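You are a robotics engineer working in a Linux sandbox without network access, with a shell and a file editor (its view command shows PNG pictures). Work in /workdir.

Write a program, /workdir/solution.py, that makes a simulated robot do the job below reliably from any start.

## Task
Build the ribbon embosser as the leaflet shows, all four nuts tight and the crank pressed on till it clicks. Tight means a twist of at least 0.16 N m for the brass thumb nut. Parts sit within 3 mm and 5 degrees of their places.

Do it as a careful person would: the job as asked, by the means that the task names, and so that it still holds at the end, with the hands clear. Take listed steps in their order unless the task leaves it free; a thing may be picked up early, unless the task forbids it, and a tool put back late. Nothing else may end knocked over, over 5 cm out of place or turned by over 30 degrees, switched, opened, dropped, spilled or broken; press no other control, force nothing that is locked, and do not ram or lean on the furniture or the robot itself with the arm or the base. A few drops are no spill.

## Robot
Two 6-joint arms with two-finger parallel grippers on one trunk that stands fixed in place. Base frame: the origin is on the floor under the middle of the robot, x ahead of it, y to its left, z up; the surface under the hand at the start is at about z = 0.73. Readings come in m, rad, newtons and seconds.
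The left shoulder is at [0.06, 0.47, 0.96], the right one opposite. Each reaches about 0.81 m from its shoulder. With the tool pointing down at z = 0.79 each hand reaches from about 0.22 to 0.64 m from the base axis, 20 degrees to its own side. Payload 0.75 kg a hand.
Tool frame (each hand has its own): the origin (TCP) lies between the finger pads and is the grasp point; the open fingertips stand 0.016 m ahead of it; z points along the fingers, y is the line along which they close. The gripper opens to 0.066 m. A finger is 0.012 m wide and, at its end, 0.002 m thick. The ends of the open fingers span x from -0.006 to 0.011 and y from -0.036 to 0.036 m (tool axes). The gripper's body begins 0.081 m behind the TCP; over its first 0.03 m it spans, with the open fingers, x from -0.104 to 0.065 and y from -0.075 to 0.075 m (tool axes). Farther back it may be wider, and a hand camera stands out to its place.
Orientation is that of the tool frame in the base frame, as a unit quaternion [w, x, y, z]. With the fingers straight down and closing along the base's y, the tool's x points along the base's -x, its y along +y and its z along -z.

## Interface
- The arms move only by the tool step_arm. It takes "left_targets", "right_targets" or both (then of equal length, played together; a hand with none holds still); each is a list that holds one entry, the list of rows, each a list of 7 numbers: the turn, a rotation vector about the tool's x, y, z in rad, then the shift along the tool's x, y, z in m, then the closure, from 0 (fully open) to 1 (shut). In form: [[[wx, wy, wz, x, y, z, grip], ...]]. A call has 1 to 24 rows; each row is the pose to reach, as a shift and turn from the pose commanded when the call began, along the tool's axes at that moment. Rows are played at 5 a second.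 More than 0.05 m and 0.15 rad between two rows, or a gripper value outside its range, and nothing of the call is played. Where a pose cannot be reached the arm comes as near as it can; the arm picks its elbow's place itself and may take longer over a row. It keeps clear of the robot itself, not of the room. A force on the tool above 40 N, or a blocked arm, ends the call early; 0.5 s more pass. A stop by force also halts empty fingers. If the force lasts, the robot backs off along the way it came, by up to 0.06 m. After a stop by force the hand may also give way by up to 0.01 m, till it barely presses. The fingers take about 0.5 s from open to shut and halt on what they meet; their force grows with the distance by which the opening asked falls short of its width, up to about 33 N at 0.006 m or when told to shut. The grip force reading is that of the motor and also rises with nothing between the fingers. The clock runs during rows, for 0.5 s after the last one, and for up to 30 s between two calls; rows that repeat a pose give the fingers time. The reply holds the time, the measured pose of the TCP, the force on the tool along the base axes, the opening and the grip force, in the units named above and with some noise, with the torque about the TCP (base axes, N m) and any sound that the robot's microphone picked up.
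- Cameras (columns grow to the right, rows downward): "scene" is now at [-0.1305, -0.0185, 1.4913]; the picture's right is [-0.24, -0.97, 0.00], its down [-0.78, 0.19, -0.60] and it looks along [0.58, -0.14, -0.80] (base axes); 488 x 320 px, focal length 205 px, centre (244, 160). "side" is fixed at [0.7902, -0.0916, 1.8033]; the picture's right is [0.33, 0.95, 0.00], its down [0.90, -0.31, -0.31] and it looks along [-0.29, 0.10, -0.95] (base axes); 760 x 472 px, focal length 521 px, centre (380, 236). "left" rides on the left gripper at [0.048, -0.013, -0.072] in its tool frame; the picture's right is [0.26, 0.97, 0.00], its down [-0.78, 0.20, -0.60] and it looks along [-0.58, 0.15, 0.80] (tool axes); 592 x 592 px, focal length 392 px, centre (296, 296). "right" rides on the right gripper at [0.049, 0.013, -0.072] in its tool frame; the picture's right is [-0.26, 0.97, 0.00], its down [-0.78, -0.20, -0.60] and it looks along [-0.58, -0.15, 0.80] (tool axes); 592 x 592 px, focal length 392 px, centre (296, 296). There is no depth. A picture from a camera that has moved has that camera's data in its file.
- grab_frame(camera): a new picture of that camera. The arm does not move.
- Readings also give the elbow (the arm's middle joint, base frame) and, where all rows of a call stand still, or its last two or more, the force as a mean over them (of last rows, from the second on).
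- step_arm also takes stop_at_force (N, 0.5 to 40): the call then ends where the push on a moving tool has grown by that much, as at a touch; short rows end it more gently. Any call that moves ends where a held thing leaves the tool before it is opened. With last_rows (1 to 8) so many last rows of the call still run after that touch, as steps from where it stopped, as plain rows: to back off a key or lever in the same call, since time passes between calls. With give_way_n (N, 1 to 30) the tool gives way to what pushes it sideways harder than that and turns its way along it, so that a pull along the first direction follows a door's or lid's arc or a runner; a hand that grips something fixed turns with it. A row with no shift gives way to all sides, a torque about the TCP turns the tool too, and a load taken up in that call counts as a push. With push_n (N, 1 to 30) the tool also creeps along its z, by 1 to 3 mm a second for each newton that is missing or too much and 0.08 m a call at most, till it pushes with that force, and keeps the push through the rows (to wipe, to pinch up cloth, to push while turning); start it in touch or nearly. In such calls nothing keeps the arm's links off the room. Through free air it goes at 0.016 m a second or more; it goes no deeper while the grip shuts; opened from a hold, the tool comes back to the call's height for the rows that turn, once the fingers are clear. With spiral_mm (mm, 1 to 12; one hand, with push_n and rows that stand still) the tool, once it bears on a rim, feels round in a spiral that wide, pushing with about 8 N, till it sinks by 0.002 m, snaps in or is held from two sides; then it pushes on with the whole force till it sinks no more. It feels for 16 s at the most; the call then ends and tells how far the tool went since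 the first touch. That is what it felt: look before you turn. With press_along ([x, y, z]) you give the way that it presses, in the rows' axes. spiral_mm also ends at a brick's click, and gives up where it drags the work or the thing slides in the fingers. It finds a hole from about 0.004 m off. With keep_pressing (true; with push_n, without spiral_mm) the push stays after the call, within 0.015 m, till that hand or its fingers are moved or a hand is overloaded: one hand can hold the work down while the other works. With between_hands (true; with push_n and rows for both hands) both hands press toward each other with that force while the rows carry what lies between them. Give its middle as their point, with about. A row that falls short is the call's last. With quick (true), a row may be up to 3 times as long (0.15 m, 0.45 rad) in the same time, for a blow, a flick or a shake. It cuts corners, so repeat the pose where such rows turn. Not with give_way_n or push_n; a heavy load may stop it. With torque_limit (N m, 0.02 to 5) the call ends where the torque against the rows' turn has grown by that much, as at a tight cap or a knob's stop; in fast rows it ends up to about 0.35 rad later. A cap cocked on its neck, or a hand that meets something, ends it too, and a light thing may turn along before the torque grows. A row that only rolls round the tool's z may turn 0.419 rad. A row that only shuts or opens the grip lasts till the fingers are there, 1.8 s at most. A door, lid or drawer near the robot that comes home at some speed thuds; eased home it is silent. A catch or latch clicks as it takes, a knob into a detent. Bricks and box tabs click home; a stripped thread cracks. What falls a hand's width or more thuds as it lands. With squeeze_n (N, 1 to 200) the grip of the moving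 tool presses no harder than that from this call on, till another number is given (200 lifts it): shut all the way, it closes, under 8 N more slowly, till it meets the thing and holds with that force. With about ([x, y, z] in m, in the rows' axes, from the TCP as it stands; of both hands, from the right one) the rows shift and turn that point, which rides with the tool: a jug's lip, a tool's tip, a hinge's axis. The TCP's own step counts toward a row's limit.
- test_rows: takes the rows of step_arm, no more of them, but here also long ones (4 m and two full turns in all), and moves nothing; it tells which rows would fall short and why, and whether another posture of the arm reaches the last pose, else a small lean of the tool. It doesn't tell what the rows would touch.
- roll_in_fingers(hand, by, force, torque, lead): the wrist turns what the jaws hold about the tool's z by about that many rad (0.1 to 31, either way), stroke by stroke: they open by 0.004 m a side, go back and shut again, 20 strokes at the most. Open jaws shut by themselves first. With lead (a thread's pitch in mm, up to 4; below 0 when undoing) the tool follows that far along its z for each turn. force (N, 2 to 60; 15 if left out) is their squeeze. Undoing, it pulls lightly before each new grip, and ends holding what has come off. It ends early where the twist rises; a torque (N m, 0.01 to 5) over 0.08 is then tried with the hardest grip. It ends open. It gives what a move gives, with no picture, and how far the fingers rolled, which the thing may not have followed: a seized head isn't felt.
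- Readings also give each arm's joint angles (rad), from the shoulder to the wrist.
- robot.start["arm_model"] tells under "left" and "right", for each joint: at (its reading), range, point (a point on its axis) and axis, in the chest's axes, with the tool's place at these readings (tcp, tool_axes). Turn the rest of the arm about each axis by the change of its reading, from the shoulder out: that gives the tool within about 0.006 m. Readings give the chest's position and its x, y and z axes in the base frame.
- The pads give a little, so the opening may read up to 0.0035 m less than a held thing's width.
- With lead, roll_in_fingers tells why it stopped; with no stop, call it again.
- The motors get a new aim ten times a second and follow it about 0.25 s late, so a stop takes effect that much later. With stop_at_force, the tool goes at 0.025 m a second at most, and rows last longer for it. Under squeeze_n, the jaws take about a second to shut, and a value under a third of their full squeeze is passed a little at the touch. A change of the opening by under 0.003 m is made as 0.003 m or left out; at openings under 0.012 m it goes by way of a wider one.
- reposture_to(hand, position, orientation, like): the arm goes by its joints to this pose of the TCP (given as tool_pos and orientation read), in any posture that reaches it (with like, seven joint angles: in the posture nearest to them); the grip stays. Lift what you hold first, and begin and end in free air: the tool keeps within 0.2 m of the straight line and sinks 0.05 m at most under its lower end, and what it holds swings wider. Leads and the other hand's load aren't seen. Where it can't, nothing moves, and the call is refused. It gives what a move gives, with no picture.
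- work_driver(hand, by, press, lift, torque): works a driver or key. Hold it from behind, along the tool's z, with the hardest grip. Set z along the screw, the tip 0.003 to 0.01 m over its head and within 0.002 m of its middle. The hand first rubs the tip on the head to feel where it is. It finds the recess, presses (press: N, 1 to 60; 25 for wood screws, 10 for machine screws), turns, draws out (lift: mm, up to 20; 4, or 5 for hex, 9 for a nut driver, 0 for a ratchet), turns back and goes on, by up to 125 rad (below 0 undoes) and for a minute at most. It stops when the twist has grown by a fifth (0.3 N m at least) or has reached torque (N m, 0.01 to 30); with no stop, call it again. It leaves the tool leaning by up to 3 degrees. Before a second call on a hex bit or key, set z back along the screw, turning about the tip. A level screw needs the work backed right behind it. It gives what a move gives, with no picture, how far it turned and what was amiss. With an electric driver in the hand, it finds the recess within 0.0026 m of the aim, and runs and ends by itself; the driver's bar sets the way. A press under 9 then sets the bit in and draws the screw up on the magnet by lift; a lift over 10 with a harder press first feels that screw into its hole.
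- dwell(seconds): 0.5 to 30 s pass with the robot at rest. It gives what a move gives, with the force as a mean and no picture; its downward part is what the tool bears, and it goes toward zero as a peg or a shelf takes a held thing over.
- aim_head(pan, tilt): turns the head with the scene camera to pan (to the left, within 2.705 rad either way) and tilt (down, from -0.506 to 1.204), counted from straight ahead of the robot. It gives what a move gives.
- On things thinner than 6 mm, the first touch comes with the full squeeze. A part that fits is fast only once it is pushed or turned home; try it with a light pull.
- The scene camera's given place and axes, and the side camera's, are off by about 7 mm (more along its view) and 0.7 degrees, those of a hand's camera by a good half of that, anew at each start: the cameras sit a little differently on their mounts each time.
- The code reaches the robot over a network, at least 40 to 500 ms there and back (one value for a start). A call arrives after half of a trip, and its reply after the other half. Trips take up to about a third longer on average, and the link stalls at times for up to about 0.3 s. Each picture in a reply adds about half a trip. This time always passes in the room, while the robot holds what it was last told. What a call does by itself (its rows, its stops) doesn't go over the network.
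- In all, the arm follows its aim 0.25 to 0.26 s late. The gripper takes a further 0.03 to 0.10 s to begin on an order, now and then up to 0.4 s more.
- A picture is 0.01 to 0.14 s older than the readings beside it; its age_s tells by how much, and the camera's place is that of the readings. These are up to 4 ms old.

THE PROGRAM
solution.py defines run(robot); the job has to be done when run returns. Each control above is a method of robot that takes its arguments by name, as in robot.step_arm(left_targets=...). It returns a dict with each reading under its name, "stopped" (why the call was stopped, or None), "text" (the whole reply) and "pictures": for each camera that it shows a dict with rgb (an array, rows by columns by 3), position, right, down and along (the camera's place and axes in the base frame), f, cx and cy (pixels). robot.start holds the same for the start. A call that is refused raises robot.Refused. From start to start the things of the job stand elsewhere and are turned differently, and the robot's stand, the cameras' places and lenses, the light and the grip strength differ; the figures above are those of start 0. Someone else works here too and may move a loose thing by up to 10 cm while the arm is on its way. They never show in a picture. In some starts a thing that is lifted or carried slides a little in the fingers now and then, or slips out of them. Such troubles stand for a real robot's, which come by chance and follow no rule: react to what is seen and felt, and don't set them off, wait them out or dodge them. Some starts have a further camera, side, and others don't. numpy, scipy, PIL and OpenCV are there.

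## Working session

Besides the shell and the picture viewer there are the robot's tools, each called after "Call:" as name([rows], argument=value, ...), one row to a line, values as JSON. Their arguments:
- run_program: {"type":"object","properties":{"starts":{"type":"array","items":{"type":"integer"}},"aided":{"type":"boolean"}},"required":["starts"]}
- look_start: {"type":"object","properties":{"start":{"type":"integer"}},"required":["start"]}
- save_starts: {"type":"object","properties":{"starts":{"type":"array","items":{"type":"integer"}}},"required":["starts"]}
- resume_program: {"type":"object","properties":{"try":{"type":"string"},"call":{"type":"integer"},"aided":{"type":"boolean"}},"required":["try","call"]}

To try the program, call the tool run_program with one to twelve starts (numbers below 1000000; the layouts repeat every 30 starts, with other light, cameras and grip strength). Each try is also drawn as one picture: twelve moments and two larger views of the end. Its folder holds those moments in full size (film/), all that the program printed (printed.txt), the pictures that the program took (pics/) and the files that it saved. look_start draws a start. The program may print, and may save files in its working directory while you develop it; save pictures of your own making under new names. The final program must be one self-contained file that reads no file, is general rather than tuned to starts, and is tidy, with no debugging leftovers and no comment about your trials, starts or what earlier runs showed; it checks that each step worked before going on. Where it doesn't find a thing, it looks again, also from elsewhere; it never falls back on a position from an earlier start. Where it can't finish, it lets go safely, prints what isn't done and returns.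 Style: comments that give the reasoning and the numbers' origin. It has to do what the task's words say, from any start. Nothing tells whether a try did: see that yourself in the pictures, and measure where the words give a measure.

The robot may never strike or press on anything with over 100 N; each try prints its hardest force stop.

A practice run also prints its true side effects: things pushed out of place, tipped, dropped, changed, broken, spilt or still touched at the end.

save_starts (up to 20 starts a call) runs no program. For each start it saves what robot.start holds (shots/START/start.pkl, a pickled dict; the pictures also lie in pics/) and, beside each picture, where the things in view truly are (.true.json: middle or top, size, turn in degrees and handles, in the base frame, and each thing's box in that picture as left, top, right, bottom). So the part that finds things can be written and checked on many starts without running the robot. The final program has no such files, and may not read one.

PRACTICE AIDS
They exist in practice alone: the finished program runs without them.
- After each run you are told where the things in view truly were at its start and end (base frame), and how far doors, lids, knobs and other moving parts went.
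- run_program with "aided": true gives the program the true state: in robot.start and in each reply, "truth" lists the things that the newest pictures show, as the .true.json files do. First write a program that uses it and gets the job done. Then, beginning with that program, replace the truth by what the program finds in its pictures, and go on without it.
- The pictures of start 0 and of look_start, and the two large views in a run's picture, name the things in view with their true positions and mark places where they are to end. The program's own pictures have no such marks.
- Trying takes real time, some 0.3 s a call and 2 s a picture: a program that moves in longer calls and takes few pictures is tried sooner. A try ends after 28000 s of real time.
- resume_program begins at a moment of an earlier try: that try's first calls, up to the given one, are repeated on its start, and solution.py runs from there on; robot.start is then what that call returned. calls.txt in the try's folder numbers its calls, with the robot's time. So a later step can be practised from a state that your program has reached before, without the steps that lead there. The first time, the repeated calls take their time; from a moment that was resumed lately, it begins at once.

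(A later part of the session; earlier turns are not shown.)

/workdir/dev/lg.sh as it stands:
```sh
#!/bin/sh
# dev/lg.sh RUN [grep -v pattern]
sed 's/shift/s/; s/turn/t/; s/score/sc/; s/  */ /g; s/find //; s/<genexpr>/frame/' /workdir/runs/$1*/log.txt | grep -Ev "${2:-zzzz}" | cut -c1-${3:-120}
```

```bash
cd /workdir; ls -la --time-style=full-iso runs/027_start24/log.txt; dev/lg.sh 027 "frame_as_seen|gauge sc" 150
```

```text
-rw-r--r-- 1 agent agent 14733 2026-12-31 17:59:35.828166441 +0000 runs/027_start24/log.txt
351 PLAN thumb nut [-184.23 -138.57 4.9 ] right grip 0 goal 0
354 refit sc 0.73 n 147 s [-0.37 -0.05 0.1 ] t [0.01 0.17 1.2 ]
356 refit sc 0.66 n 165 s [-0.11 -0.12 0.35] t [0. 0.02 0.19]
359 grip width 23.8 force 31.0 miss [-1.12 0.4 -0.18] lean 0
361 check_hold sc 0.61 n 125 s [-1.21 -0.16 -0.45] t [-0.03 0.11 0.01]
361 check_hold sc 0.59 n 128 s [-1.59 -0.25 -0.66] t [-1.19 4. 0.18]
364 FETCHED goal 0 drop 4.500000000000001 q [0.7 0.78 0.95 0.01 1.4 2.53]
365 check_hold sc 0.58 n 124 s [-0.04 -0.01 -0.23] t [-0.1 0.04 -0.01]
365 check_hold sc 0.62 n 124 s [-0.26 -0.62 -1.06] t [-1.86 0.38 -0.28]
367 check_hold sc 0.56 n 124 s [-0.03 -0.06 -0.08] t [-0.07 0.05 -0.01]
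367 check_hold sc 0.58 n 124 s [-0.23 -0.59 -0.82] t [-1.56 0.33 -0.25]
369 bring [ 24.16 -61.42 133.8 ] miss [-0.27 -0.22 -0.45] [ 5.4 3.3 -1.7]
370 bring [ 25.42 -59.51 130. ] miss [-1.54 -2.12 -7.25] [9.3 7.6 2.9]
371 bring [ 24.02 -60.96 137.9 ] miss [-0.13 -0.69 0.46] [ 3.2 1.7 -6.7]
372 bring [ 25.03 -59.95 135.6 ] miss [-1.14 -1.68 -2.25] [18.4 16.2 -0.8]
373 bring [ 25.74 -58. 128.7 ] miss [-1.87 -3.62 -5.96] [4. 2.9 9.1]
374 bring [ 24.27 -59.53 138.89] miss [-0.38 -2.11 -0.54] [ 5.7 4.9 -5.6]
375 bring [ 25.17 -60.11 133. ] miss [-0.08 -1.54 0.35] [-6.1 -5.8 -0.1]
376 bring [ 26.49 -59.23 128.6 ] miss [-1.41 -2.4 -5.85] [ 8.6 7.3 13.1]
377 bring [ 25.65 -60.42 139.2 ] miss [-0.56 -1.22 -0.84] [ 5.8 5.3 -5.4]
378 bring [ 24.72 -60.77 135.8 ] miss [-2.02 -0.86 -2.44] [19. 14.8 -0.5]
379 bring [ 25.03 -60.56 128.7 ] miss [-2.34 -1.06 -5.95] [-11.5 -10.2 4.1]
380 bring [ 22.62 -61.18 147.48] miss [ 0.08 -0.47 -2.13] [ 1.2 0.6 -6. ]
381 check_hold sc 0.39 n 118 s [0.96 2.28 3.41] t [-0.25 0.11 0.01]
381 check_hold sc 0.54 n 122 s [0.16 0.44 1.17] t [-8.33 2.93 0.01]
383 check_hold sc 0.60 n 121 s [0.18 0.23 0.57] t [-0.01 0.08 0. ]
383 check_hold sc 0.62 n 122 s [0.12 0.26 0.66] t [0.07 0.8 0.01]
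385 bring [ 23.8 -61.98 129.62] miss [0.32 0.51 3.63] [-7. -6.5 2. ]
386 bring [ 24.15 -61.21 128.55] miss [-0.04 -0.25 -5.9 ] [ 0.8 0.8 15.7]
387 bring [ 24.19 -61.54 135.12] miss [-0.07 0.06 3.13] [ 1.3 1.3 -8. ]
388 bring [ 25.32 -60.52 135.24] miss [-1.21 0.26 -1.99] [12.7 8.8 -0.8]
389 bring [ 26.29 -60. 130.46] miss [-2.18 -0.25 -7.81] [-0.2 -0.4 14.7]
390 bring [ 24.48 -61.11 135.43] miss [-0.37 0.83 2.83] [ 2. 1.3 -6.1]
391 bring [ 22.95 -62.03 132.03] miss [ 1.16 -0.65 1.22] [12.8 10.3 -1.7]
392 bring [ 23.45 -61.49 124.35] miss [ 0.65 -1.18 -1.7 ] [ 0.5 0.9 11.7]
393 bring [ 23.43 -61.45 124.36] miss [ 0.68 -0.02 -0.71] [-8.4 -5.6 7.5]
395 STROKE right lean 0 arc 165 [ 0.71 0.78 0.97 0.01 1.39 -2.43 0.7 0.81 0.9 0.01 1.43 0.44]
399 GAUGE 6.4 [-0.08 0.37 6.34] [([0.481, -0.112, 0.871], 8.0)]
401 st [ 23.71 -61.85 130.01] w 23.5 tw 0.05 d 7
404 st [ 22.9 -61.99 130.92] w 22.4 tw 0.08 d 4
406 st [ 23.92 -61.9 129.62] w 23.8 tw 0.05 d 11
409 st [ 24.96 -61.77 129.18] w 22.4 tw 0.06 d 5
412 st [ 23.15 -62.29 129.7 ] w 23.5 tw 0.03 d 10
416 st [ 23.49 -62.22 128.2 ] w 23.5 tw 0.07 d 10
419 GAUGE 3.6 [ 0.22 -0.31 3.74] [([0.481, -0.112, 0.869], 114.0)]
422 st [ 23.16 -62.18 126.72] w 22.4 tw 0.09 d 7
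425 st [ 23.14 -62.2 127.11] w 23.8 tw 0.05 d 11
427 st [ 23.77 -62.18 128.1 ] w 22.4 tw 0.07 d 3
430 st [ 23.92 -62.24 127.2 ] w 23.5 tw 0.09 d 5
433 st [ 24.83 -62.3 125.11] w 22.4 tw 0.04 d 14
436 st [ 23.06 -62.7 126.12] w 23.5 tw 0.08 d 10
439 GAUGE 1.1 [ 0.44 -0.33 1.15] [([0.481, -0.112, 0.866], -129.0)]
441 st [ 23.62 -62.22 126.02] w 23.8 tw 0.05 d 12
445 st [ 25.68 -61.85 125.07] w 22.1 tw 0.06 d 3
449 st [ 25.37 -62.33 125.8 ] w 23.8 tw 0.11 d 20
450 st [ 26.29 -63.27 125.21] w 22.1 tw 0.07 d 10
451 st [ 26.64 -64.46 125.31] w 23.2 tw 0.39 d 43
455 GAUGE 0.4 [ 0.05 -0.26 0.54] [([0.481, -0.112, 0.865], -10.0)]
456 SAVED job 456
456 PLAN feed table [ 90.79 -154.71 27.51] right grip 527 goal 0
460 refit sc 0.68 n 389 s [-0.87 0.09 0.73] t [-0.11 0.46 -0.05]
462 refit sc 0.60 n 423 s [-0.01 -0.04 -0.04] t [-0.03 0.05 -0.03]
465 grip width 3.8 force 31.3 miss [-1.12 -0.37 -0.01] lean 42
465 TROUBLE the fingers didn't shut on the feed table as they should
474 SURVEY 19 [('feed ta', 90, -169, 27, 8), ('crank', 2, -219, 9, 15)]
474 SAVED job 474
474 PLAN feed table [ 134.46 -281.95 28.07] right grip 353 goal 0
477 refit sc 0.66 n 410 s [ 0.17 0.35 -0.07] t [ 0.04 0.35 -0.46]
479 refit sc 0.60 n 435 s [-0. 0.2 -0.01] t [-0. 0.04 -0.38]
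482 grip width 11.1 force 30.4 miss [-0.79 -0.17 -0.36] lean 51
484 check_hold sc 0.54 n 388 s [-1.21 0.34 0.53] t [0.27 0.16 0.21]
484 check_hold sc 0.56 n 386 s [-0.94 0.09 0.59] t [0.53 0.58 0.86]
484 TROUBLE no free way for the right arm
493 SURVEY 19 [('feed ta', 90, -170, 26, 11), ('feed ta', 134, -282, 28, 11)]
493 SAVED job 493
493 PLAN crank [ 2.35 -218.95 8.97] right grip 12 goal 4
496 refit sc 0.67 n 354 s [-0.48 0.03 0.52] t [-0.1 0.05 0.2 ]
498 refit sc 0.64 n 384 s [ 0.16 0.39 -0.07] t [-0.03 0.01 -0.07]
501 grip width 20.5 force 31.0 miss [-1.16 -0.49 0.05] lean 19
503 check_hold sc 0.53 n 407 s [-0.22 -0.32 0.39] t [0.15 0.12 0.15]
503 check_hold sc 0.55 n 334 s [-0.09 -0.03 0.45] t [ 1.55 -0.48 0.23]
504 FETCHED goal 4 drop 1.0 q [0.47 0.66 1.43 0.41 0.91 1.82]
505 check_hold sc 0.54 n 407 s [-0.04 0.02 -0.03] t [ 0.06 0.06 -0.03]
505 check_hold sc 0.62 n 333 s [ 0.22 0.21 -0.3 ] t [ 2.86 -1.16 0.44]
507 check_hold sc 0.60 n 325 s [ 0.01 -0. -0.01] t [ 0.02 -0.04 -0.01]
507 check_hold sc 0.60 n 324 s [0.02 0.03 0.11] t [ 0.15 -0.36 0. ]
509 bring [ -0.69 -119.45 72.21] miss [0.76 0.35 0.3 ] [-7.7 -4.7 2.2]
510 bring [ 0.43 -108.34 72.83] miss [-0.36 0.24 -0.32] [-11.9 -6.3 1.6]
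511 bring [ 1.18 -103.51 72.21] miss [-1.08 3.72 0.3 ] [-8.9 -7.4 3. ]
512 grip width 21.3 force 5.4 miss [ 2.2 -1. -0.2] lean 17
513 st [ 3.35 -127.06 25.36] w 21.6 tw 0.00 d -4
521 HOME? 0.70 n 388 [-2.25 -4.13 -2.64] [ 6.06 1.47 -0.92]
522 grip width 0.0 force 24.2 miss [-1.19 -0.49 -0.77] lean 30
527 press [0. 4. 0.] tip [ -1.14 -106.03 72.12] w 0.0 [ 0.4 -3.4 -2.2] [-0.22 -0.05 -0.23]
528 press [0.1 8. 0. ] tip [ -1.11 -105.62 72.53] w 0.0 [-2. -9.1 -0.6] [-0.07 0. -0.12]
529 press [ 0.1 12. 0. ] tip [ -1.15 -105.13 73.15] w 0.0 [ -1.3 -13.2 -3.8] [ 0.17 -0.03 0.14]
530 press [ 0.1 16. 0. ] tip [ -0.71 -104.31 74. ] w 0.0 [ 0.5 -17.2 -2.3] [-0.31 0.02 0. ]
531 TEXT step_arm None ['heard: snap']
531 press [ 0.1 20. 0. ] tip [ -0.81 -102.91 74.51] w 0.0 [ -2.3 -22.1 -1.3] [-0.16 -0.02 -0.03]
532 TEXT step_arm stopped in row 4 (right hand): the arm was blocked (hand on something outside); the commanded pose is now the measured one ['stops s
532 TROUBLE the right arm: stopped in row 4 (right hand): the arm was blocked (hand on something outside); the commanded pose is now the measured one
533 TEXT step_arm None ['stops so far: 1']
533 press [0. 0. 0.] tip [ 0.54 -104.28 75.3 ] w 0.0 [ 3.4 -1.4 -8.5] [-0.01 0.02 0.16]
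534 TEXT step_arm None ['stops so far: 1']
535 TEXT step_arm None ['stops so far: 1']
536 TEXT step_arm None ['stops so far: 1']
537 TEXT reposture_to None ['stops so far: 1']
538 TEXT step_arm None ['stops so far: 1']
539 HOME? 0.71 n 389 [ 0.5 1.13 -0.37] [ 0.53 -0.26 0.18]
540 TEXT step_arm None ['stops so far: 1']
540 grip width 0.0 force 24.1 miss [ 0.18 0.23 -0.51] lean 60
541 TEXT step_arm None ['stops so far: 1']
542 TEXT step_arm None ['stops so far: 1']
543 TEXT step_arm None ['stops so far: 1']
544 TEXT step_arm None ['stops so far: 1']
545 TEXT step_arm None ['stops so far: 1']
545 press [0. 4. 0.] tip [ 1.6 -103.65 73.08] w 0.0 [ 2.6 -2.3 -4.3] [-0.23 -0.05 -0.21]
546 TEXT step_arm None ['stops so far: 1']
546 press [0.1 8. 0. ] tip [ 1.49 -103.44 74.35] w 0.0 [ 1.4 -8.5 -3. ] [-0.16 -0.03 -0.2 ]
547 TEXT step_arm None ['stops so far: 1']
547 press [ 0.1 12. 0. ] tip [ 1.4 -103.2 75.55] w 0.0 [ -0.5 -13.4 -0.4] [-0.33 -0.01 0. ]
548 TEXT step_arm None ['stops so far: 1']
548 press [ 0.1 16. 0. ] tip [ 1.28 -102.92 75.84] w 0.0 [ 1.4 -16.9 -2.6] [-0.25 0. -0.01]
549 TEXT step_arm None ['stops so far: 1']
549 press [ 0.1 20. 0. ] tip [ 1.29 -102.71 75.95] w 0.0 [ -1. -22. -2.7] [ 0.07 -0.02 -0.04]
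550 TEXT step_arm stopped in row 4 (right hand): the arm was blocked (hand on something outside); the commanded pose is now the measured one ['stops s
550 TROUBLE the right arm: stopped in row 4 (right hand): the arm was blocked (hand on something outside); the commanded pose is now the measured one
551 TEXT step_arm None ['stops so far: 2']
551 press [0. 0. 0.] tip [ 2.34 -103.89 76.03] w 0.0 [ 0.6 -1.8 -7.8] [-0.02 -0.04 0.12]
552 TEXT step_arm None ['stops so far: 2']
553 TEXT step_arm None ['stops so far: 2']
554 TEXT step_arm None ['stops so far: 2']
555 TEXT reposture_to None ['stops so far: 2']
556 TEXT step_arm None ['stops so far: 2']
557 HOME? 0.71 n 386 [ 1.43 1.08 -0.31] [ 0.52 -0.36 0.64]
558 TEXT step_arm None ['stops so far: 2']
558 grip width 0.0 force 24.1 miss [ 0.52 -0.05 -0.3 ] lean 60
559 TEXT step_arm None ['stops so far: 2']
560 TEXT step_arm None ['stops so far: 2']
561 TEXT step_arm None ['stops so far: 2']
562 TEXT step_arm None ['stops so far: 2']
563 TEXT step_arm None ['stops so far: 2']
563 press [0. 4. 0.] tip [ 2.72 -103.53 73.23] w 0.0 [ 1. -4. -2.] [-0.22 -0.03 -0.24]
564 TEXT step_arm None ['stops so far: 2']
564 press [0.1 8. 0. ] tip [ 1.78 -103.32 74.02] w 0.0 [-1.4 -9.1 -3.4] [-0.09 -0.04 -0.19]
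565 TEXT step_arm None ['stops so far: 2']
565 press [ 0.1 12. 0. ] tip [ 2.19 -103.01 74.84] w 0.0 [ 1.6 -12.6 -4.1] [-0.01 -0.03 -0.14]
566 TEXT step_arm None ['stops so far: 2']
566 press [ 0.1 16. 0. ] tip [ 2.41 -102.6 75.56] w 0.0 [ -0.1 -17.3 -3.1] [-0.27 -0.01 0.05]
567 TEXT step_arm None ['stops so far: 2']
567 press [ 0.1 20. 0. ] tip [ 2.5 -102.4 75.86] w 0.0 [ 1.2 -21.5 -5.3] [-0.11 0.01 -0.01]
568 TEXT step_arm stopped in row 4 (right hand): the arm was blocked (hand on something outside); the commanded pose is now the measured one ['stops s
568 TROUBLE the right arm: stopped in row 4 (right hand): the arm was blocked (hand on something outside); the commanded pose is now the measured one
569 TEXT step_arm None ['stops so far: 3']
569 press [0. 0. 0.] tip [ 3.87 -103.54 77.23] w 0.0 [ 1.1 -0.5 -6.6] [-0.33 -0.03 -0.01]
570 TEXT step_arm None ['stops so far: 3']
571 TEXT step_arm None ['stops so far: 3']
571 TROUBLE the crank doesn't click
572 TEXT step_arm None ['stops so far: 3']
573 TEXT reposture_to None ['stops so far: 3']
574 TEXT step_arm None ['stops so far: 3']
575 TEXT step_arm None ['stops so far: 3']
577 TEXT step_arm None ['stops so far: 3']
579 TEXT step_arm None ['stops so far: 3']
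581 TEXT step_arm None ['stops so far: 3']
583 TEXT step_arm None ['stops so far: 3']
585 TEXT step_arm None ['stops so far: 3']
587 TEXT step_arm None ['stops so far: 3']
589 TEXT step_arm None ['stops so far: 3']
591 TEXT step_arm None ['stops so far: 3']
593 TEXT step_arm None ['stops so far: 3']
594 TEXT step_arm None ['stops so far: 3']
596 TEXT step_arm None ['stops so far: 3']
598 TEXT step_arm None ['stops so far: 3']
600 TEXT step_arm None ['stops so far: 3']
602 TEXT step_arm None ['stops so far: 3']
604 TEXT step_arm None ['stops so far: 3']
606 TEXT step_arm None ['stops so far: 3']
608 TEXT step_arm None ['stops so far: 3']
610 TEXT step_arm None ['stops so far: 3']
612 TEXT step_arm None ['stops so far: 3']
614 TEXT step_arm None ['stops so far: 3']
615 TEXT step_arm None ['stops so far: 3']
617 TEXT step_arm None ['stops so far: 3']
619 TEXT step_arm None ['stops so far: 3']
621 TEXT step_arm None ['stops so far: 3']
623 TEXT step_arm None ['stops so far: 3']
625 TEXT step_arm None ['stops so far: 3']
627 TEXT step_arm None ['stops so far: 3']
628 SURVEY 18 [('feed ta', 90, -168, 26, 32), ('thumb n', -82, -207, 3, 35)]
628 SAVED job 628
```

```bash
cd /workdir; ls; wc -l src/*.py dev/*; cat dev/build.sh
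```

```text
__pycache__
dev
pics
runs
shots
solution.py
src
start0
    85 src/a_base.py
   146 src/b_solid.py
   216 src/c_view.py
    63 src/d_hand.py
   182 src/e_kit.py
   212 src/f_arm.py
    62 src/g_room.py
   236 src/h_bench.py
   152 src/i_plan.py
   274 src/j_survey.py
   128 src/k_handling.py
   161 src/l_seats.py
   109 src/m_nuts.py
    77 src/n_crank.py
    31 src/z_run.py
    17 dev/b3.pkl
     3 dev/build.sh
     5 dev/found0.pkl
     5 dev/found103.pkl
     5 dev/found137.pkl
     7 dev/found170.pkl
     2 dev/found206.pkl
     8 dev/found22.pkl
     9 dev/found238.pkl
     1 dev/found249.pkl
    10 dev/found27.pkl
     6 dev/found35.pkl
     1 dev/found66.pkl
    88 dev/h1.pkl
    21 dev/hand.py
    86 dev/hooks.py
     3 dev/lg.sh
    66 dev/lib0.py
    12 dev/mont.py
    12 dev/plot.py
     1 dev/resume.txt
   119 dev/shapes.py
    11 dev/smoke.py
    21 dev/stiff.py
    21 dev/sv.py
    24 dev/t_all.py
    22 dev/t_col.py
    27 dev/t_cov.py
    13 dev/t_d2.py
    10 dev/t_dbg.py
    38 dev/t_det.py
    21 dev/t_far.py
    27 dev/t_far2.py
    27 dev/t_far3.py
    19 dev/t_miss.py
    14 dev/t_ov.py
    47 dev/t_plan.py
    23 dev/t_plan2.py
    21 dev/t_sur.py
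    24 dev/tail_a.py
    19 dev/tail_b.py
    13 dev/tail_c.py
    17 dev/tail_x.py
    61 dev/util.py
    11 dev/v1.py
     9 dev/v2.py
     7 dev/v3.py
    11 dev/v4.py
     7 dev/v5.py
  3186 total
#!/bin/sh
# dev/build.sh [tail] -> solution.py
cd /workdir; cat src/*.py "$@" > solution.py; python3 -m py_compile solution.py && echo built $(wc -l < solution.py) lines
```

```bash
cd /workdir; cat src/a_base.py src/e_kit.py
```

```text
import contextlib
import copy
import itertools

import cv2
import numpy as np
from scipy.linalg import block_diag
from scipy.optimize import least_squares
from scipy.spatial import ConvexHull
from scipy.spatial.distance import cdist
from scipy.spatial.transform import Rotation

MM = 0.001
DEG = np.pi / 180
X, Y, Z = np.eye(3)


# ---------------------------------------------------------------- poses (4 x 4 matrices)

def pose(position=(0, 0, 0), axes=None):
    T = np.eye(4)
    T[:3, 3] = position
    if axes is not None:
        T[:3, :3] = axes
    return T


def turn(vector, about=(0, 0, 0)):
    """The turn by a rotation vector round a point."""
    R = cv2.Rodrigues(np.asarray(vector, float))[0]
    return pose(about - R @ about, R)


def spins(axis, angles):
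    """A stack of turns round the x, y or z axis (0, 1 or 2)."""
    i, j = (axis + 1) % 3, (axis + 2) % 3
    T = np.tile(np.eye(4), np.shape(angles) + (1, 1))
    T[..., i, i] = T[..., j, j] = np.cos(angles)
    T[..., j, i] = np.sin(angles)
    T[..., i, j] = -T[..., j, i]
    return T


def inv(T):
    return pose(-T[:3, :3].T @ T[:3, 3], T[:3, :3].T)


def apply(T, points):
    """Points moved by a pose, or by each pose of a stack."""
    shift = T[:3, 3] if T.ndim == 2 else T[..., None, :3, 3]
    return points @ np.swapaxes(T[..., :3, :3], -1, -2) + shift


def to_twist(T):
    """Rotation vector and shift, in the order that step_arm's rows have them."""
    return np.r_[Rotation.from_matrix(T[:3, :3]).as_rotvec(), T[:3, 3]]


def from_twist(v):
    return pose(v[3:]) @ turn(v[:3])


def between(A, B, share):
    return A @ from_twist(to_twist(inv(A) @ B) * share)


def apart(A, B):
    """Distance and angle between two poses."""
    v = to_twist(inv(A) @ B)
    return np.linalg.norm(v[3:]), np.linalg.norm(v[:3])


def unit(v):
    return v / np.maximum(np.linalg.norm(v, axis=-1, keepdims=True), 1e-12)


def swing(a, b):
    """The rotation vector of the shortest turn that takes direction a to direction b."""
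    axis = np.cross(a, b) + 1e-9 * np.cross(a, np.roll(a, 1))       # any axis will do for opposites
    return unit(axis) * np.arctan2(np.linalg.norm(axis), np.dot(a, b))


def nearest_rotation(M):
    u, _, vt = np.linalg.svd(M)
    return u @ vt


# ---------------------------------------------------------------- the kit
# Sizes in mm, fitted to close pictures. Every part's own axes are those of the frame when it is in
# its seat: x along the ribbon's way, y along the rollers, z up.

POST_Y, POST_TOP, STUD_X, STUD_TOP, SLOT_FLOOR = 62.0, 107.8, 24.0, 131.1, 24.9
BASE_TOP, SOCKET_X, SOCKET_TOP = 10.7, 46.1, 24.1
MAT_TOP, TABLE_TOP = -0.6, -9.6         # in the frame's own coordinates
MAT = (-210, 320, -319, 319)            # its least and greatest x and y


def frame_pieces():
    yield block(65.3, 81.6, 0, BASE_TOP, bevel=1.5)
    for j in (-1, 1):
        yield block(10, 8, BASE_TOP, SLOT_FLOOR, (0, j * POST_Y))
        yield skin([[(j * SOCKET_X + a * x, b * y, z) for a, b in ((1, 1), (-1, 1), (-1, -1), (1, -1))]
                    for x, y, z in ((10.7, 16.2, BASE_TOP), (16, 20.1, BASE_TOP),
                                    (16, 20.1, SOCKET_TOP), (10.7, 16.2, SOCKET_TOP))], closed=True)
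        for i in (-1, 1):
            yield block(10.95, 8, BASE_TOP, POST_TOP, (i * 20.95, j * POST_Y), bevel=2)
            yield turned([(0, POST_TOP), (2.85, POST_TOP), (2.85, STUD_TOP - 1.5), (1.65, STUD_TOP), (0, STUD_TOP)],
                         (i * STUD_X, j * POST_Y), sides=12)


def bearing_pieces(height, upper_groove, lower_groove):
    """A block between two flanges that straddle the posts, with half-round grooves for the shafts."""
    a = np.linspace(np.pi, 0, 9)
    depth = np.r_[0, 5.4 * np.sin(a), 0]
    return [slab(np.r_[-half, 5.4 * np.cos(a), half], depth * lower_groove, height - depth * upper_groove, y0, y1)
            for half, y0, y1 in ((14, -11.7, -8.66), (9.5, -8.66, 8.66), (14, 8.66, 11.7))]


def tube(bore, radius, height, sunk=1.2):
    """A ring, its bore countersunk at both ends."""
    return turned([(bore + sunk, 0), (radius, 0), (radius, height), (bore + sunk, height), (bore, height - sunk), (bore, sunk)])


def roller_piece(right_end):
    return along_y(turned([(0, -right_end), (4.95, -right_end), (4.95, -47), (9, -47), (9, -34.8), (16.8, -34.8),
                           (16.8, 34.8), (9, 34.8), (9, 47), (4.95, 47), (4.95, 76.5), (0, 76.5)]))


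def crank_pieces():
    """Hub, arm and handle; the bore opens to +y and the arm points along x."""
    a = np.linspace(0, np.pi / 2, 7)
    half = 10.7 * np.r_[np.sin(a), np.cos(a)]
    return [along_y(tube(5, 11, 18.3)), slab(np.r_[-10.7 * np.cos(a), 42 + 10.7 * np.sin(a)], -half, half, -5.4, 0),
            along_y(turned([(0, -39), (8.5, -39), (11, -36.5), (11, -6.4), (0, -6.4)])) + [42, 0, 0]]


def pinches(tips, closing, width, ahead, degrees, bite=0.0, cost=0.0, firm=True):
    """Grips as (tool pose, width, cost, firm), with the fingertips bite mm beyond a point.

    The fingers point along ahead, turned round the closing line by each of the angles. A grip that
    isn't firm will do to move a part, but not to seat it.
    """
    for angle, y in itertools.product(degrees, (closing, -closing)):
        z = apply(turn(angle * DEG * closing), ahead)
        yield pose((np.array(tips) + bite * z) * MM, np.c_[np.cross(y, z), y, z]) @ pose(-TIP), width * MM, cost, firm


def table_grips():
    """A feed table is gripped by a rail, for the frame is in the way of any grip across it."""
    # From the side: one finger lies over the rail, its tip nearly on the plate, the other under the plate's edge.
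    for pitch, x, angle in itertools.product(np.array([28, 34, 40, 48]) * DEG, (-22, -11, 0, 11, 22),
                                             (-45, -30, -22, -19, -16, -13, -7, 0, 7, 13, 16, 19, 22, 30, 45)):
        ahead, closing = np.array([0, np.cos(pitch), -np.sin(pitch)]), np.array([0, np.sin(pitch), np.cos(pitch)])
        beyond = min(5.5 / np.sin(pitch + TAPER) - 4.9 * abs(np.sin(angle * DEG)), 8)     # past the rail's inner edge
        width = np.array([0, 4.6, 11]) @ closing
        if x * angle >= 0 or abs(x) < 20 or abs(angle) < 25:
            yield pinches(np.array([x, -31.4, 48.4]) - width / 2 * closing + beyond * ahead, closing, width, ahead, [angle],
                          cost=0.3 + abs(angle) / 80 + abs(x) / 60 + abs(pitch - 37 * DEG))
    # From above by the rail's two faces, or right across; and, for one that has tipped, by the plate or the foot.
    for x, angle in itertools.product((-15, 0, 15), range(-60, 61, 15)):
        yield pinches((x, 33.7, 43.2 + 4.9 * abs(np.sin(angle * DEG))), Y, 4.6, -Z, [angle], cost=0.8 + abs(angle) / 120, firm=False)
    yield pinches((0, 0, 40), X, 48, -Z, range(-75, 76, 15), 4, cost=0.2, firm=False)
    yield pinches((17, 0, 39.9), Z, 5, -X, range(-45, 46, 15), cost=0.6, firm=False)
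    yield pinches((0, 0, 15), X, 20, Z, range(-60, 61, 15), cost=0.4)
    yield pinches((0, 0, 15), Y, 30, Z, range(-75, 76, 15), cost=0.4)


def half_turns(axis, centre=(0, 0, 0)):
    return np.array([np.eye(4), turn(np.pi * axis, np.array(centre) * MM)])


def combined(first, second):
    return (first[:, None] @ second).reshape(-1, 4, 4)


class Kind:
    """A sort of part: its shape, the turns that leave it looking the same, how it rests and is gripped."""

    def __init__(self, name, count, paint, painted, pieces, symmetries, grips, holes=()):
        """painted is the share of its picture that can be counted on to show its paint."""
        self.name, self.count, self.paint, self.painted = name, count, paint, painted
        self.solid, self.symmetries = Solid(pieces, holes), symmetries
        volumes = np.linalg.det(self.solid.triangles)
        self.middle = volumes @ self.solid.triangles.sum(1) / 4 / volumes.sum()
        self.radius = np.linalg.norm(self.solid.corners - self.middle, axis=1).max()
        self.points = thinned(self.solid.points, 6 * MM)
        kept, known = [], np.zeros((0, 4, 4))
        for grip in itertools.chain(*grips):        # one grip stands for all that the symmetries make of it
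            clear = cdist(apply(grip[0], BODY_POINTS), self.points).min() > 12 * MM
            if clear and not (np.abs(known - grip[0]).max((1, 2)) < 1e-4).any():
                kept.append(grip)
                known = np.r_[known, symmetries @ grip[0]]
        poses, self.widths, self.grip_costs, self.firm = (np.array(column) for column in zip(*kept))
        self.grips = symmetries @ poses[:, None]    # by grip and symmetry
        self.rests = list(self._rests())
        self.least_area = painted * min(ConvexHull(apply(T, self.solid.corners)[:, :2]).volume for T in self.rests) / MM ** 2
        self.lyings = []                            # its axes in each rest, every 30 degrees, without look-alikes
        for T in combined(spins(2, np.arange(0, 360, 30) * DEG), np.array(self.rests)):
            if not any(((T @ symmetries)[:, :3, :3] * axes).sum((1, 2)).max() > 2.98 for axes in self.lyings):
                self.lyings.append(T[:3, :3])

    def _rests(self):
        """The poses in which it lies on the plane z = 0, with its middle over the origin."""
        planes, known = ConvexHull(self.solid.corners).equations, np.zeros((0, 3))
        depths = -(planes[:, :3] @ self.middle + planes[:, 3])
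        for k in np.argsort(planes[:, 2]):          # upright first
            down = planes[k, :3]
            stable = (planes[:, :3] @ (self.middle + depths[k] * down) + planes[:, 3]).max() < 0.01 * MM
            if stable and depths[k] < 2.5 * depths.min() and not (known @ down > np.cos(12 * DEG)).any():
                known = np.r_[known, self.symmetries[:, :3, :3] @ down]
                yield pose(depths[k] * Z) @ turn(swing(-down, Z)) @ pose(-self.middle)

    def nearest(self, T, other):
        """Of the poses that look like T, the one turned most like the other."""
        poses = T @ self.symmetries
        return poses[np.argmax((poses[:, :3, :3] * other[:3, :3]).sum((1, 2)))]


ROUND, COARSE = range(0, 360, 10), range(0, 360, 15)
SPINS = np.arange(24) * 15 * DEG


def bearing_grips(height, levels):
    """By the flat faces, which stay outside the posts, or by the ends of a flange, to stand it up."""
    return [*(pinches((0, 0, z), Y, 23.4, -Z, ROUND, cost=0.15 * k) for k, z in enumerate(levels)),
            pinches((0, 10.2, height / 2), X, 28, -Y, range(-60, 61, 10), 1, cost=0.5)]


def roller_grips():
    """Round the drum, the tips well past its middle so that it can't drop out."""
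    return [pinches((0, y, 0), X, 33, -Z, [angle], bite, cost=abs(angle) / 60 + cost) for angle in range(-50, 51, 10)
            for y, bite, cost in ((0, 7, 0), (0, 3.5, 0.4), (15, 3.5, 0.8))]


def crank_grips():
    """By the handle, from either side, and leaning away from the arm, which will come to stand beside the fingers."""
    for spin, lean in itertools.product((-20, -10, 0, 10, 20, 160, 170, 180, 190, 200), np.array([20, 30, 40]) * DEG):
        closing, ahead = apply(turn(spin * DEG * Y), np.array([X, (0, np.sin(lean), -np.cos(lean))]))
        yield pinches((42, -22, 0), closing, 22, ahead, [0], 2.5, cost=abs(np.sin(spin * DEG)))


FRAME = Solid(list(frame_pieces()), spacing=1.5)
# What stands round the frame: the mat, the four cleats, and the leaflet that leans back by 32 degrees.
SURROUNDINGS = Solid([block((MAT[1] - MAT[0]) / 2, MAT[3], TABLE_TOP, MAT_TOP, ((MAT[0] + MAT[1]) / 2, 0)),
                      *(block(4.7, 25, MAT_TOP, 6, (i * 71.4, 0)) for i in (-1, 1)),
                      *(block(25, 4.7, MAT_TOP, 6, (0, j * 85.8)) for j in (-1, 1)),
                      slab(np.linspace(153, 320, 31), MAT_TOP, np.linspace(5, 272, 31), -208, 208)], spacing=20)
WHITE = Kind("white lower bearing", 2, "pale", 0.8, bearing_pieces(13.9, 1, 0), half_turns(Z), bearing_grips(13.9, (6.5,)))
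BLACK = Kind("black middle bearing", 2, "black", 0.75, bearing_pieces(34, 1, 1), combined(half_turns(Z), half_turns(Y, (0, 0, 17))),
             bearing_grips(34, (17, 22)))
BLUE = Kind("blue upper bearing", 2, "blue", 0.7, bearing_pieces(13.7, 0, 1)
            + [turned([(0, 13.7), (2.9, 13.7), (2.9, 24.6), (1.7, 25.8), (0, 25.8)], sides=16)],
            half_turns(Z), bearing_grips(13.7, (7.5,)))
PLAIN = Kind("black plain roller", 1, "black", 0.5, [roller_piece(76.5)], combined(spins(1, SPINS), half_turns(Z)), roller_grips())
BRASS = Kind("brass pattern roller", 1, "brass", 0.4, [roller_piece(98.4)], spins(1, SPINS), roller_grips())
SPRING = Kind("red spring", 2, "red", 0.65, [tube(3.4, 8.4, 19.8)], combined(spins(2, SPINS), half_turns(Y, (0, 0, 9.9))),
              [pinches((0, 0, z), Y, 17, -Z, ROUND, cost=cost) for z, cost in ((13, 0), (15.5, 0.15))])
BAR = Kind("bridge bar", 2, "pale", 0.75, [block(32.8, 8.8, 0, 10.4)], combined(half_turns(Z), half_turns(Y, (0, 0, 5.2))),
           [pinches((0, 0, 5.2), Y, 18, -Z, [a for a in ROUND if not 60 < a % 180 < 120]),
            pinches((0, 0, 5.2), Z, 11, Y, range(-45, 46, 15), cost=0.3)],
           holes=[rod(3.8, 0, 10.4, (i * STUD_X, 0)) for i in (-1, 1)])
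NUT = Kind("thumb nut", 4, "brass", 0.55, [tube(3.2, 12.25, 12.6, sunk=0.1)], combined(spins(2, SPINS), half_turns(Y, (0, 0, 6.3))),
           [pinches((0, 0, 6.3), Y, 25, -Z, ROUND, 1)])
TRAY = Kind("feed table", 2, "pale", 0.8, [block(10.1, 15, 0, 37.4), block(23.8, 36, 37.4, 42.4)]
            + [block(23.8, 2.3, 42.4, 48.4, (0, j * 33.7)) for j in (-1, 1)], half_turns(Z), table_grips())
CRANK = Kind("crank", 1, "teal", 0.15, crank_pieces(), np.eye(4)[None], crank_grips())
KINDS = (WHITE, BLACK, BLUE, PLAIN, BRASS, SPRING, BAR, NUT, TRAY, CRANK)
```

```bash
cd /workdir; cat src/f_arm.py src/g_room.py
```

```text
# ---------------------------------------------------------------- the arms
# Joints: waist, shoulder, elbow, forearm roll, wrist pitch, wrist roll. Lengths and ranges are those
# of robot.start["arm_model"], the ranges less a margin for the commands' lead.

UPPER_ARM, FOREARM, HAND = np.array([0.0595, 0, 0.3]), 0.3, 0.1998
LOWEST = np.array([-3.0, -1.7, 0.45, -2.95, 0.15, -2.98])      # short of a straight elbow and wrist
HIGHEST = np.array([3.0, 1.22, 3.0, 2.95, 2.1, 2.98])
FAST, SLOW, GENTLE = 35 * MM, 10 * MM, 3 * MM                   # a row's length, at five rows a second
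STIFFNESS = np.array([65, 240, 240, 50, 50, 8.0])             # N m / rad, from torque readings against lag


class Trouble(Exception):
    """Something didn't go as planned; whoever catches this looks again and tries anew."""


class Stopped(Trouble):
    """The robot ended a move early."""


def strain(q):
    """A cost for postures near the ends of the joints' ranges, infinite beyond them."""
    room = np.minimum(q - LOWEST, HIGHEST - q)
    cost = (np.clip(1 - room / [0.2, 0.1, 0.35, 0.3, 0.35, 0.2], 0, 1) ** 2).sum(-1)
    return np.where((room >= 0).all(-1), cost, np.inf)


class Arm:
    """Poses are where the tool truly is: the readings with the calibrated errors taken out."""

    def __init__(self, robot, side):
        self.robot, self.side, self.sign = robot, side, 1 if side == "left" else -1
        chest = pose(robot.start["chest position"], np.array(robot.start["chest axes"]).T)
        self.shoulder = chest @ pose(robot.start["arm_model"][side]["point"][1])
        self.errors = np.zeros(12)          # offsets of the six joints, then a twist of the fingers
        self.mount = from_twist(np.array(CAMERA_MOUNTS[side]))
        self.trim = np.zeros((2, 6))        # what has been learnt about sag and friction, see lead
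        self.push = np.zeros(6)             # where each command stands in its joint's play, -1 to 1
        self.opening, self.last_view = FULL_OPENING, None
        self.held, self.taken_at = None, None       # a thing with its pose in the hand; the tool's pose at the grasp
        self.clicked = False                # whether a click was heard since this was last reset
        self.read(robot.start)
        self.origin = self.command = self.aim = self.q      # rows count from the origin
        self.adrift = False                 # whether a stop has made the origin unsure
        self.stated_mount = inv(self.by_readings(self.q)) @ View(robot.start["pictures"][side]).given

    def by_readings(self, q):
        q = np.moveaxis(q, -1, 0)
        return (self.shoulder @ spins(2, q[0]) @ spins(1, q[1]) @ pose(UPPER_ARM) @ spins(1, q[2]) @ pose(FOREARM * Z)
                @ spins(2, q[3]) @ spins(1, q[4]) @ spins(2, q[5]) @ pose(HAND * Z))

    def readings_for(self, T):
        """The joint readings for a pose, elbow up; out of reach, the elbow comes out straight."""
        T = inv(self.shoulder) @ T
        x, y, z = np.moveaxis(T[..., :3, 3] - HAND * T[..., :3, 2], -1, 0)
        upper, kink = np.linalg.norm(UPPER_ARM), np.arctan2(UPPER_ARM[0], UPPER_ARM[2])
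        bend = np.arccos(np.clip((x * x + y * y + z * z - upper ** 2 - FOREARM ** 2) / (2 * upper * FOREARM), -1, 1))
        waist = np.arctan2(y, x)
        lean = np.arctan2(np.hypot(x, y), z) - np.arctan2(FOREARM * np.sin(bend), upper + FOREARM * np.cos(bend))
        W = spins(1, -lean - bend) @ spins(2, -waist) @ T
        return np.stack([waist, lean - kink, bend + kink, np.arctan2(W[..., 1, 2], W[..., 0, 2]),
                         np.arccos(np.clip(W[..., 2, 2], -1, 1)), np.arctan2(W[..., 2, 1], -W[..., 2, 0])], -1)

    def tool(self, q, errors=None):
        errors = self.errors if errors is None else errors
        return self.by_readings(q + errors[:6]) @ from_twist(errors[6:])

    def joints(self, T):
        q = self.readings_for(T @ inv(from_twist(self.errors[6:]))) - self.errors[:6]
        q[..., 2] -= 1.0 * (q[..., 2] + self.errors[2] < 0.2)         # keep what is out of reach out of range
        return (q + np.pi) % (2 * np.pi) - np.pi

    @property
    def pose(self):
        return self.tool(self.q)

    def bearing(self, point):
        """The direction in which the shoulder sees a point."""
        toward = point - self.shoulder[:3, 3]
        return np.arctan2(toward[..., 1], toward[..., 0])

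    def solids(self):
        """The hand's body, its fingers, and what they hold, with their poses."""
        T = self.pose
        return [(BODY, T), (fingers(self.width), T)] + ([(self.held[0].kind.solid, T @ self.held[1])] if self.held else [])

    def read(self, reply):
        # The position is read more finely than the joints, and these more finely than the quaternion.
        q = np.array(reply[self.side + "_joint angles"])[[0, 1, 3, 4, 5, 6]]
        q[[0, 3, 5]] *= -self.sign
        self.q = self.readings_for(pose(reply[self.side + "_tool_pos"], self.by_readings(q)[:3, :3]))
        self.width = reply[self.side + "_gripper_width"]
        self.reply = reply
        self.clicked |= "click" in reply.get("text", "")

    def reposture(self, q):
        """Goes to a posture by an absolute command, from which the relative ones then count."""
        T = self.by_readings(q)
        like = np.insert(q * np.where(np.isin(range(6), (0, 3, 5)), -self.sign, 1), 2, 0)
        self.read(self.robot.reposture_to(hand=self.side, position=T[:3, 3].tolist(), like=like.tolist(),
                                          orientation=np.roll(Rotation.from_matrix(T[:3, :3]).as_quat(), 1).tolist()))
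        self.origin = self.command = self.aim = q
        self.adrift = False

    def divided(self, path, step, angle):
        """A joint path with points put in, so that the tool moves and turns no more than that between two."""
        fine = [path[0]]
        for a, b in zip(path, path[1:]):
            poses = self.by_readings(np.linspace(a, b, 5))
            moves = np.array([apart(A, B) for A, B in zip(poses, poses[1:])]).max(0) * 4
            fine += list(np.linspace(a, b, int(np.ceil(max(moves[0] / step, moves[1] / angle, 1))) + 1)[1:])
        return np.array(fine)

    def play(self, commands, **options):
        """Sends joint commands as rows."""
        commands = self.divided([self.origin, *np.minimum(commands, HIGHEST + [0.05, 0, 0.1, 0.1, 0.09, 0.07])], 0.047, 0.14)[1:]
        grip = float(np.clip(1 - self.opening / FULL_OPENING, 0, 1))
        for k in range(0, len(commands), 24):
            rows = [[*to_twist(T).tolist(), grip] for T in inv(self.by_readings(self.origin)) @ self.by_readings(commands[k:k + 24])]
            self.read(self.robot.step_arm(**{self.side + "_targets": [rows]}, **options))
            self.origin = self.command = commands[k:k + 24][-1]
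            if self.reply["stopped"] or "out of reach" in self.reply["text"]:
                self.origin = self.aim = self.q         # the robot now counts from where it is
                self.command, self.adrift = self.q + self.lead(self.q)[0], True
                raise Stopped("the %s arm: %s" % (self.side, self.reply["stopped"] or "out of reach"))

    def lead(self, q):
        """What a command must add to a joint angle against sag, and against friction while it grows.

        Both were measured by moving the joints to and fro; the shoulder's grow with the reach.
        """
        reach = 0.306 * np.sin(q[1] + 0.196) + FOREARM * np.sin(q[1] + q[2])
        sag = [0, -37 * reach, -8.5 * np.sin(q[1] + q[2]), 6.5 * np.sin(q[3]) * np.sin(q[4]), 0, 0]
        return np.array([sag, [3.0, 4 + 24 * reach, 7.5, 3.0, 3.5, 3.0]]) * 1e-3 + self.trim

    def follow(self, *legs, free=True, wait=0, **options):
        """Moves along joint paths, each given with the length of its rows, after waiting so many rows for the fingers.

        Friction acts like play in each joint, so the command leads in the direction of travel.
        What is still missing at the end of a move in free air goes to improve the lead.
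        """
        commands, last = [self.command] * wait, self.q
        for path, step in legs:
            for q in self.divided([last, *path], step, 4 * step)[1:]:
                self.push = np.clip(self.push + (q - last) / 0.002, -1, 1)
                sag, friction = self.lead(q)
                commands.append(q + sag + self.push * friction)
                last = q
        self.aim = last
        self.play(commands + commands[-1:] * (len(commands) > 2), **options)
        if free:
            rest = np.clip(self.aim - self.q, -0.012, 0.012)
            limits = np.array([[6, 30, 25, 8, 12, 6], [1.5, 6, 4, 1.5, 2, 1.5]]) * 1e-3
            self.trim = np.clip(self.trim + [0.55 * rest, 0.15 * self.push * rest], -limits, limits)

    def line(self, T, start=None):
        """The joint path that takes the tool straight to a pose."""
        start = self.pose if start is None else start
        distance, angle = apart(start, T)
        shares = np.linspace(0, 1, int(max(distance / (8 * MM), angle / 0.06)) + 2)
        path = self.joints(np.array([between(start, T, share) for share in shares]))
        if (path < LOWEST - 0.06).any() or (path > HIGHEST + 0.02).any() or np.abs(np.diff(path, axis=0)).max() > 0.6:
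            raise Trouble("a straight move would leave the %s arm's reach" % self.side)
        return path[1:]

    def reach(self, T):
        """Goes the last short way to a pose, and makes up for what it misses."""
        self.follow((self.line(T), GENTLE * 1.5), free=False)
        if apart(self.pose, T)[0] > 1.5 * MM:
            self.follow((self.line(T), GENTLE), free=False)

    def draw_back(self):
        """Takes the fingers away from what they were at, slowly at first."""
        near = self.pose @ pose(-15 * MM * Z)
        far = self.joints(self.pose @ pose(-APPROACH * Z))
        self.follow((self.line(near), GENTLE * 1.5), ([far] if strain(far) < np.inf else [], SLOW), free=not self.adrift)

    def slopes(self, q):
        """How fast the fingertips shift and turn with each joint: six rows of six."""
        T, moved = self.tool(q), self.tool(q + 1e-5 * np.eye(6))
        turns = Rotation.from_matrix(moved[:, :3, :3] @ T[:3, :3].T).as_rotvec()
        return np.c_[apply(moved, TIP[None])[:, 0] - apply(T, TIP), turns] / 1e-5

    def leaning(self, T, force, torque=(0, 0, 0), rows=4):
        """Commands under which the fingertips, held back at a pose, come to exert a force and a torque.

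        Merely aiming beyond the pose would also push sideways, since the joints yield unequally.
        """
        self.aim = self.joints(T)
        bend = self.slopes(self.aim) @ np.r_[force, torque] / STIFFNESS
        sag, friction = self.lead(self.aim)
        self.push = np.clip(bend / friction, -1, 1)
        return list(np.linspace(self.command, self.aim + sag + self.push * friction + bend, rows + 1)[1:])

    def press(self, T, force, torque=(0, 0, 0)):
        self.play(self.leaning(T, force, torque))

    def grip(self, opening, **options):
        """Opens the fingers that far, or shuts them with 0."""
        self.opening = opening
        self.play([self.command] * 2, **options)

    def look(self):
        """A picture from the hand, with the calibrated pose of the camera and the fingers masked."""
        view = View(self.robot.grab_frame(camera=self.side)["pictures"][self.side])
        self.q = view.q = self.readings_for(view.given @ inv(self.stated_mount))
        view.camera = self.pose @ self.mount
        view.hand = fingers(self.width), self.pose
        view.free = 1.0 - cv2.dilate(view.cover(*view.hand), np.ones((7, 7))).astype(np.float32)
        self.last_view = view
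        return view


# ---------------------------------------------------------------- obstacles and routes

class Relief:
    """The height of everything, on a millimetre grid, grown by each of several margins."""

    MARGINS = (1, 5, 12, 20)
    CORNER, SHAPE = np.array([-0.1, -0.8]), (1600, 1100)
    DECK_FRONT, DECK_TOP = 0.2, 0.835       # the robot's own deck, as the scene and side cameras show it

    def __init__(self, floor, solids):
        height = np.full(self.SHAPE, floor / MM, np.float32)
        height[:, :int((self.DECK_FRONT - self.CORNER[0]) / MM)] = self.DECK_TOP / MM
        triangles = np.concatenate([np.zeros((0, 3, 3))] + [apply(T, s.triangles) for s, T in solids])
        triangles = triangles[np.cross(triangles[:, 1] - triangles[:, 0], triangles[:, 2] - triangles[:, 0])[:, 2] > 1e-9]
        tops = triangles[..., 2].max(1) / MM
        cells = ((triangles[..., :2] - self.CORNER) / MM * 8).round().astype(np.int32)
        for k in np.argsort(tops):
            cv2.fillConvexPoly(height, cells[k], float(tops[k]), shift=3)
        self.height = height
        self.grown = [cv2.dilate(height, np.ones((2 * m + 1, 2 * m + 1))) + m for m in self.MARGINS]

    def at(self, points, heights=None):
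        cells = np.clip((points[..., :2] - self.CORNER) / MM + 0.5, 0, np.array(self.SHAPE[::-1]) - 1).astype(np.int32)
        return (self.height if heights is None else heights).take(cells[..., 1] * self.SHAPE[1] + cells[..., 0]) * MM

    def room(self, tools, points, level):
        """For each tool pose, the least height of the points over the relief grown by that level's margin."""
        points = apply(tools, points)
        return (points[..., 2] - self.at(points, self.grown[level])).min(-1)

    def clear(self, tools, points, level):
        """Which poses keep these points clear by that level's margin, and the hand's body by the next."""
        return (self.room(tools, points, level) > 0) & (self.room(tools, BODY_POINTS, level + 1) > 0)


def route(arm, relief, goal, points):
    """Three legs that lead to the goal: out of the near things, across, and in again.

    The ways out draw back along the fingers and then raise the whole arm at the shoulder, which is
    never out of reach. points are the fingers and what they hold.
    """
    def clear(path, level):
        return relief.clear(arm.tool(arm.divided(path, (4 + 5 * level) * MM, 0.03 + 0.03 * level)[1:]), points, level).all()

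    def ways_out(q, needs_must=False):
        ways = []
        for back, lift in itertools.product((0, 0.03, 0.07), (0, 0.06, 0.14, 0.25, 0.4, 0.6)):
            drawn = arm.joints(arm.tool(q) @ pose(-back * Z))
            path = [q, drawn, drawn - [0, lift, 0, 0, 0, 0]]
            if np.abs(drawn - q).max() < 1 and (back == 0 or strain(drawn) < np.inf) and relief.clear(arm.tool(path[-1]), points, 2):
                if clear(path, 0):
                    ways.append((back + 0.6 * lift + (0 if clear(path, 1) else 0.3), path))
                elif needs_must:        # a hand that is already hard by something leaves the way it came
                    ways.append((10 - 10 * back + lift, path))
        return ways

    for (_, out), (_, into) in sorted(itertools.product(ways_out(arm.q, True), ways_out(goal)), key=lambda w: w[0][0] + w[1][0]):
        if clear([out[-1], into[-1]], 2):
            return (out[1:], 2 * SLOW), (into[-1:], FAST), (into[-2::-1], 1.5 * SLOW)
    raise Trouble("no free way for the %s arm" % arm.side)
```

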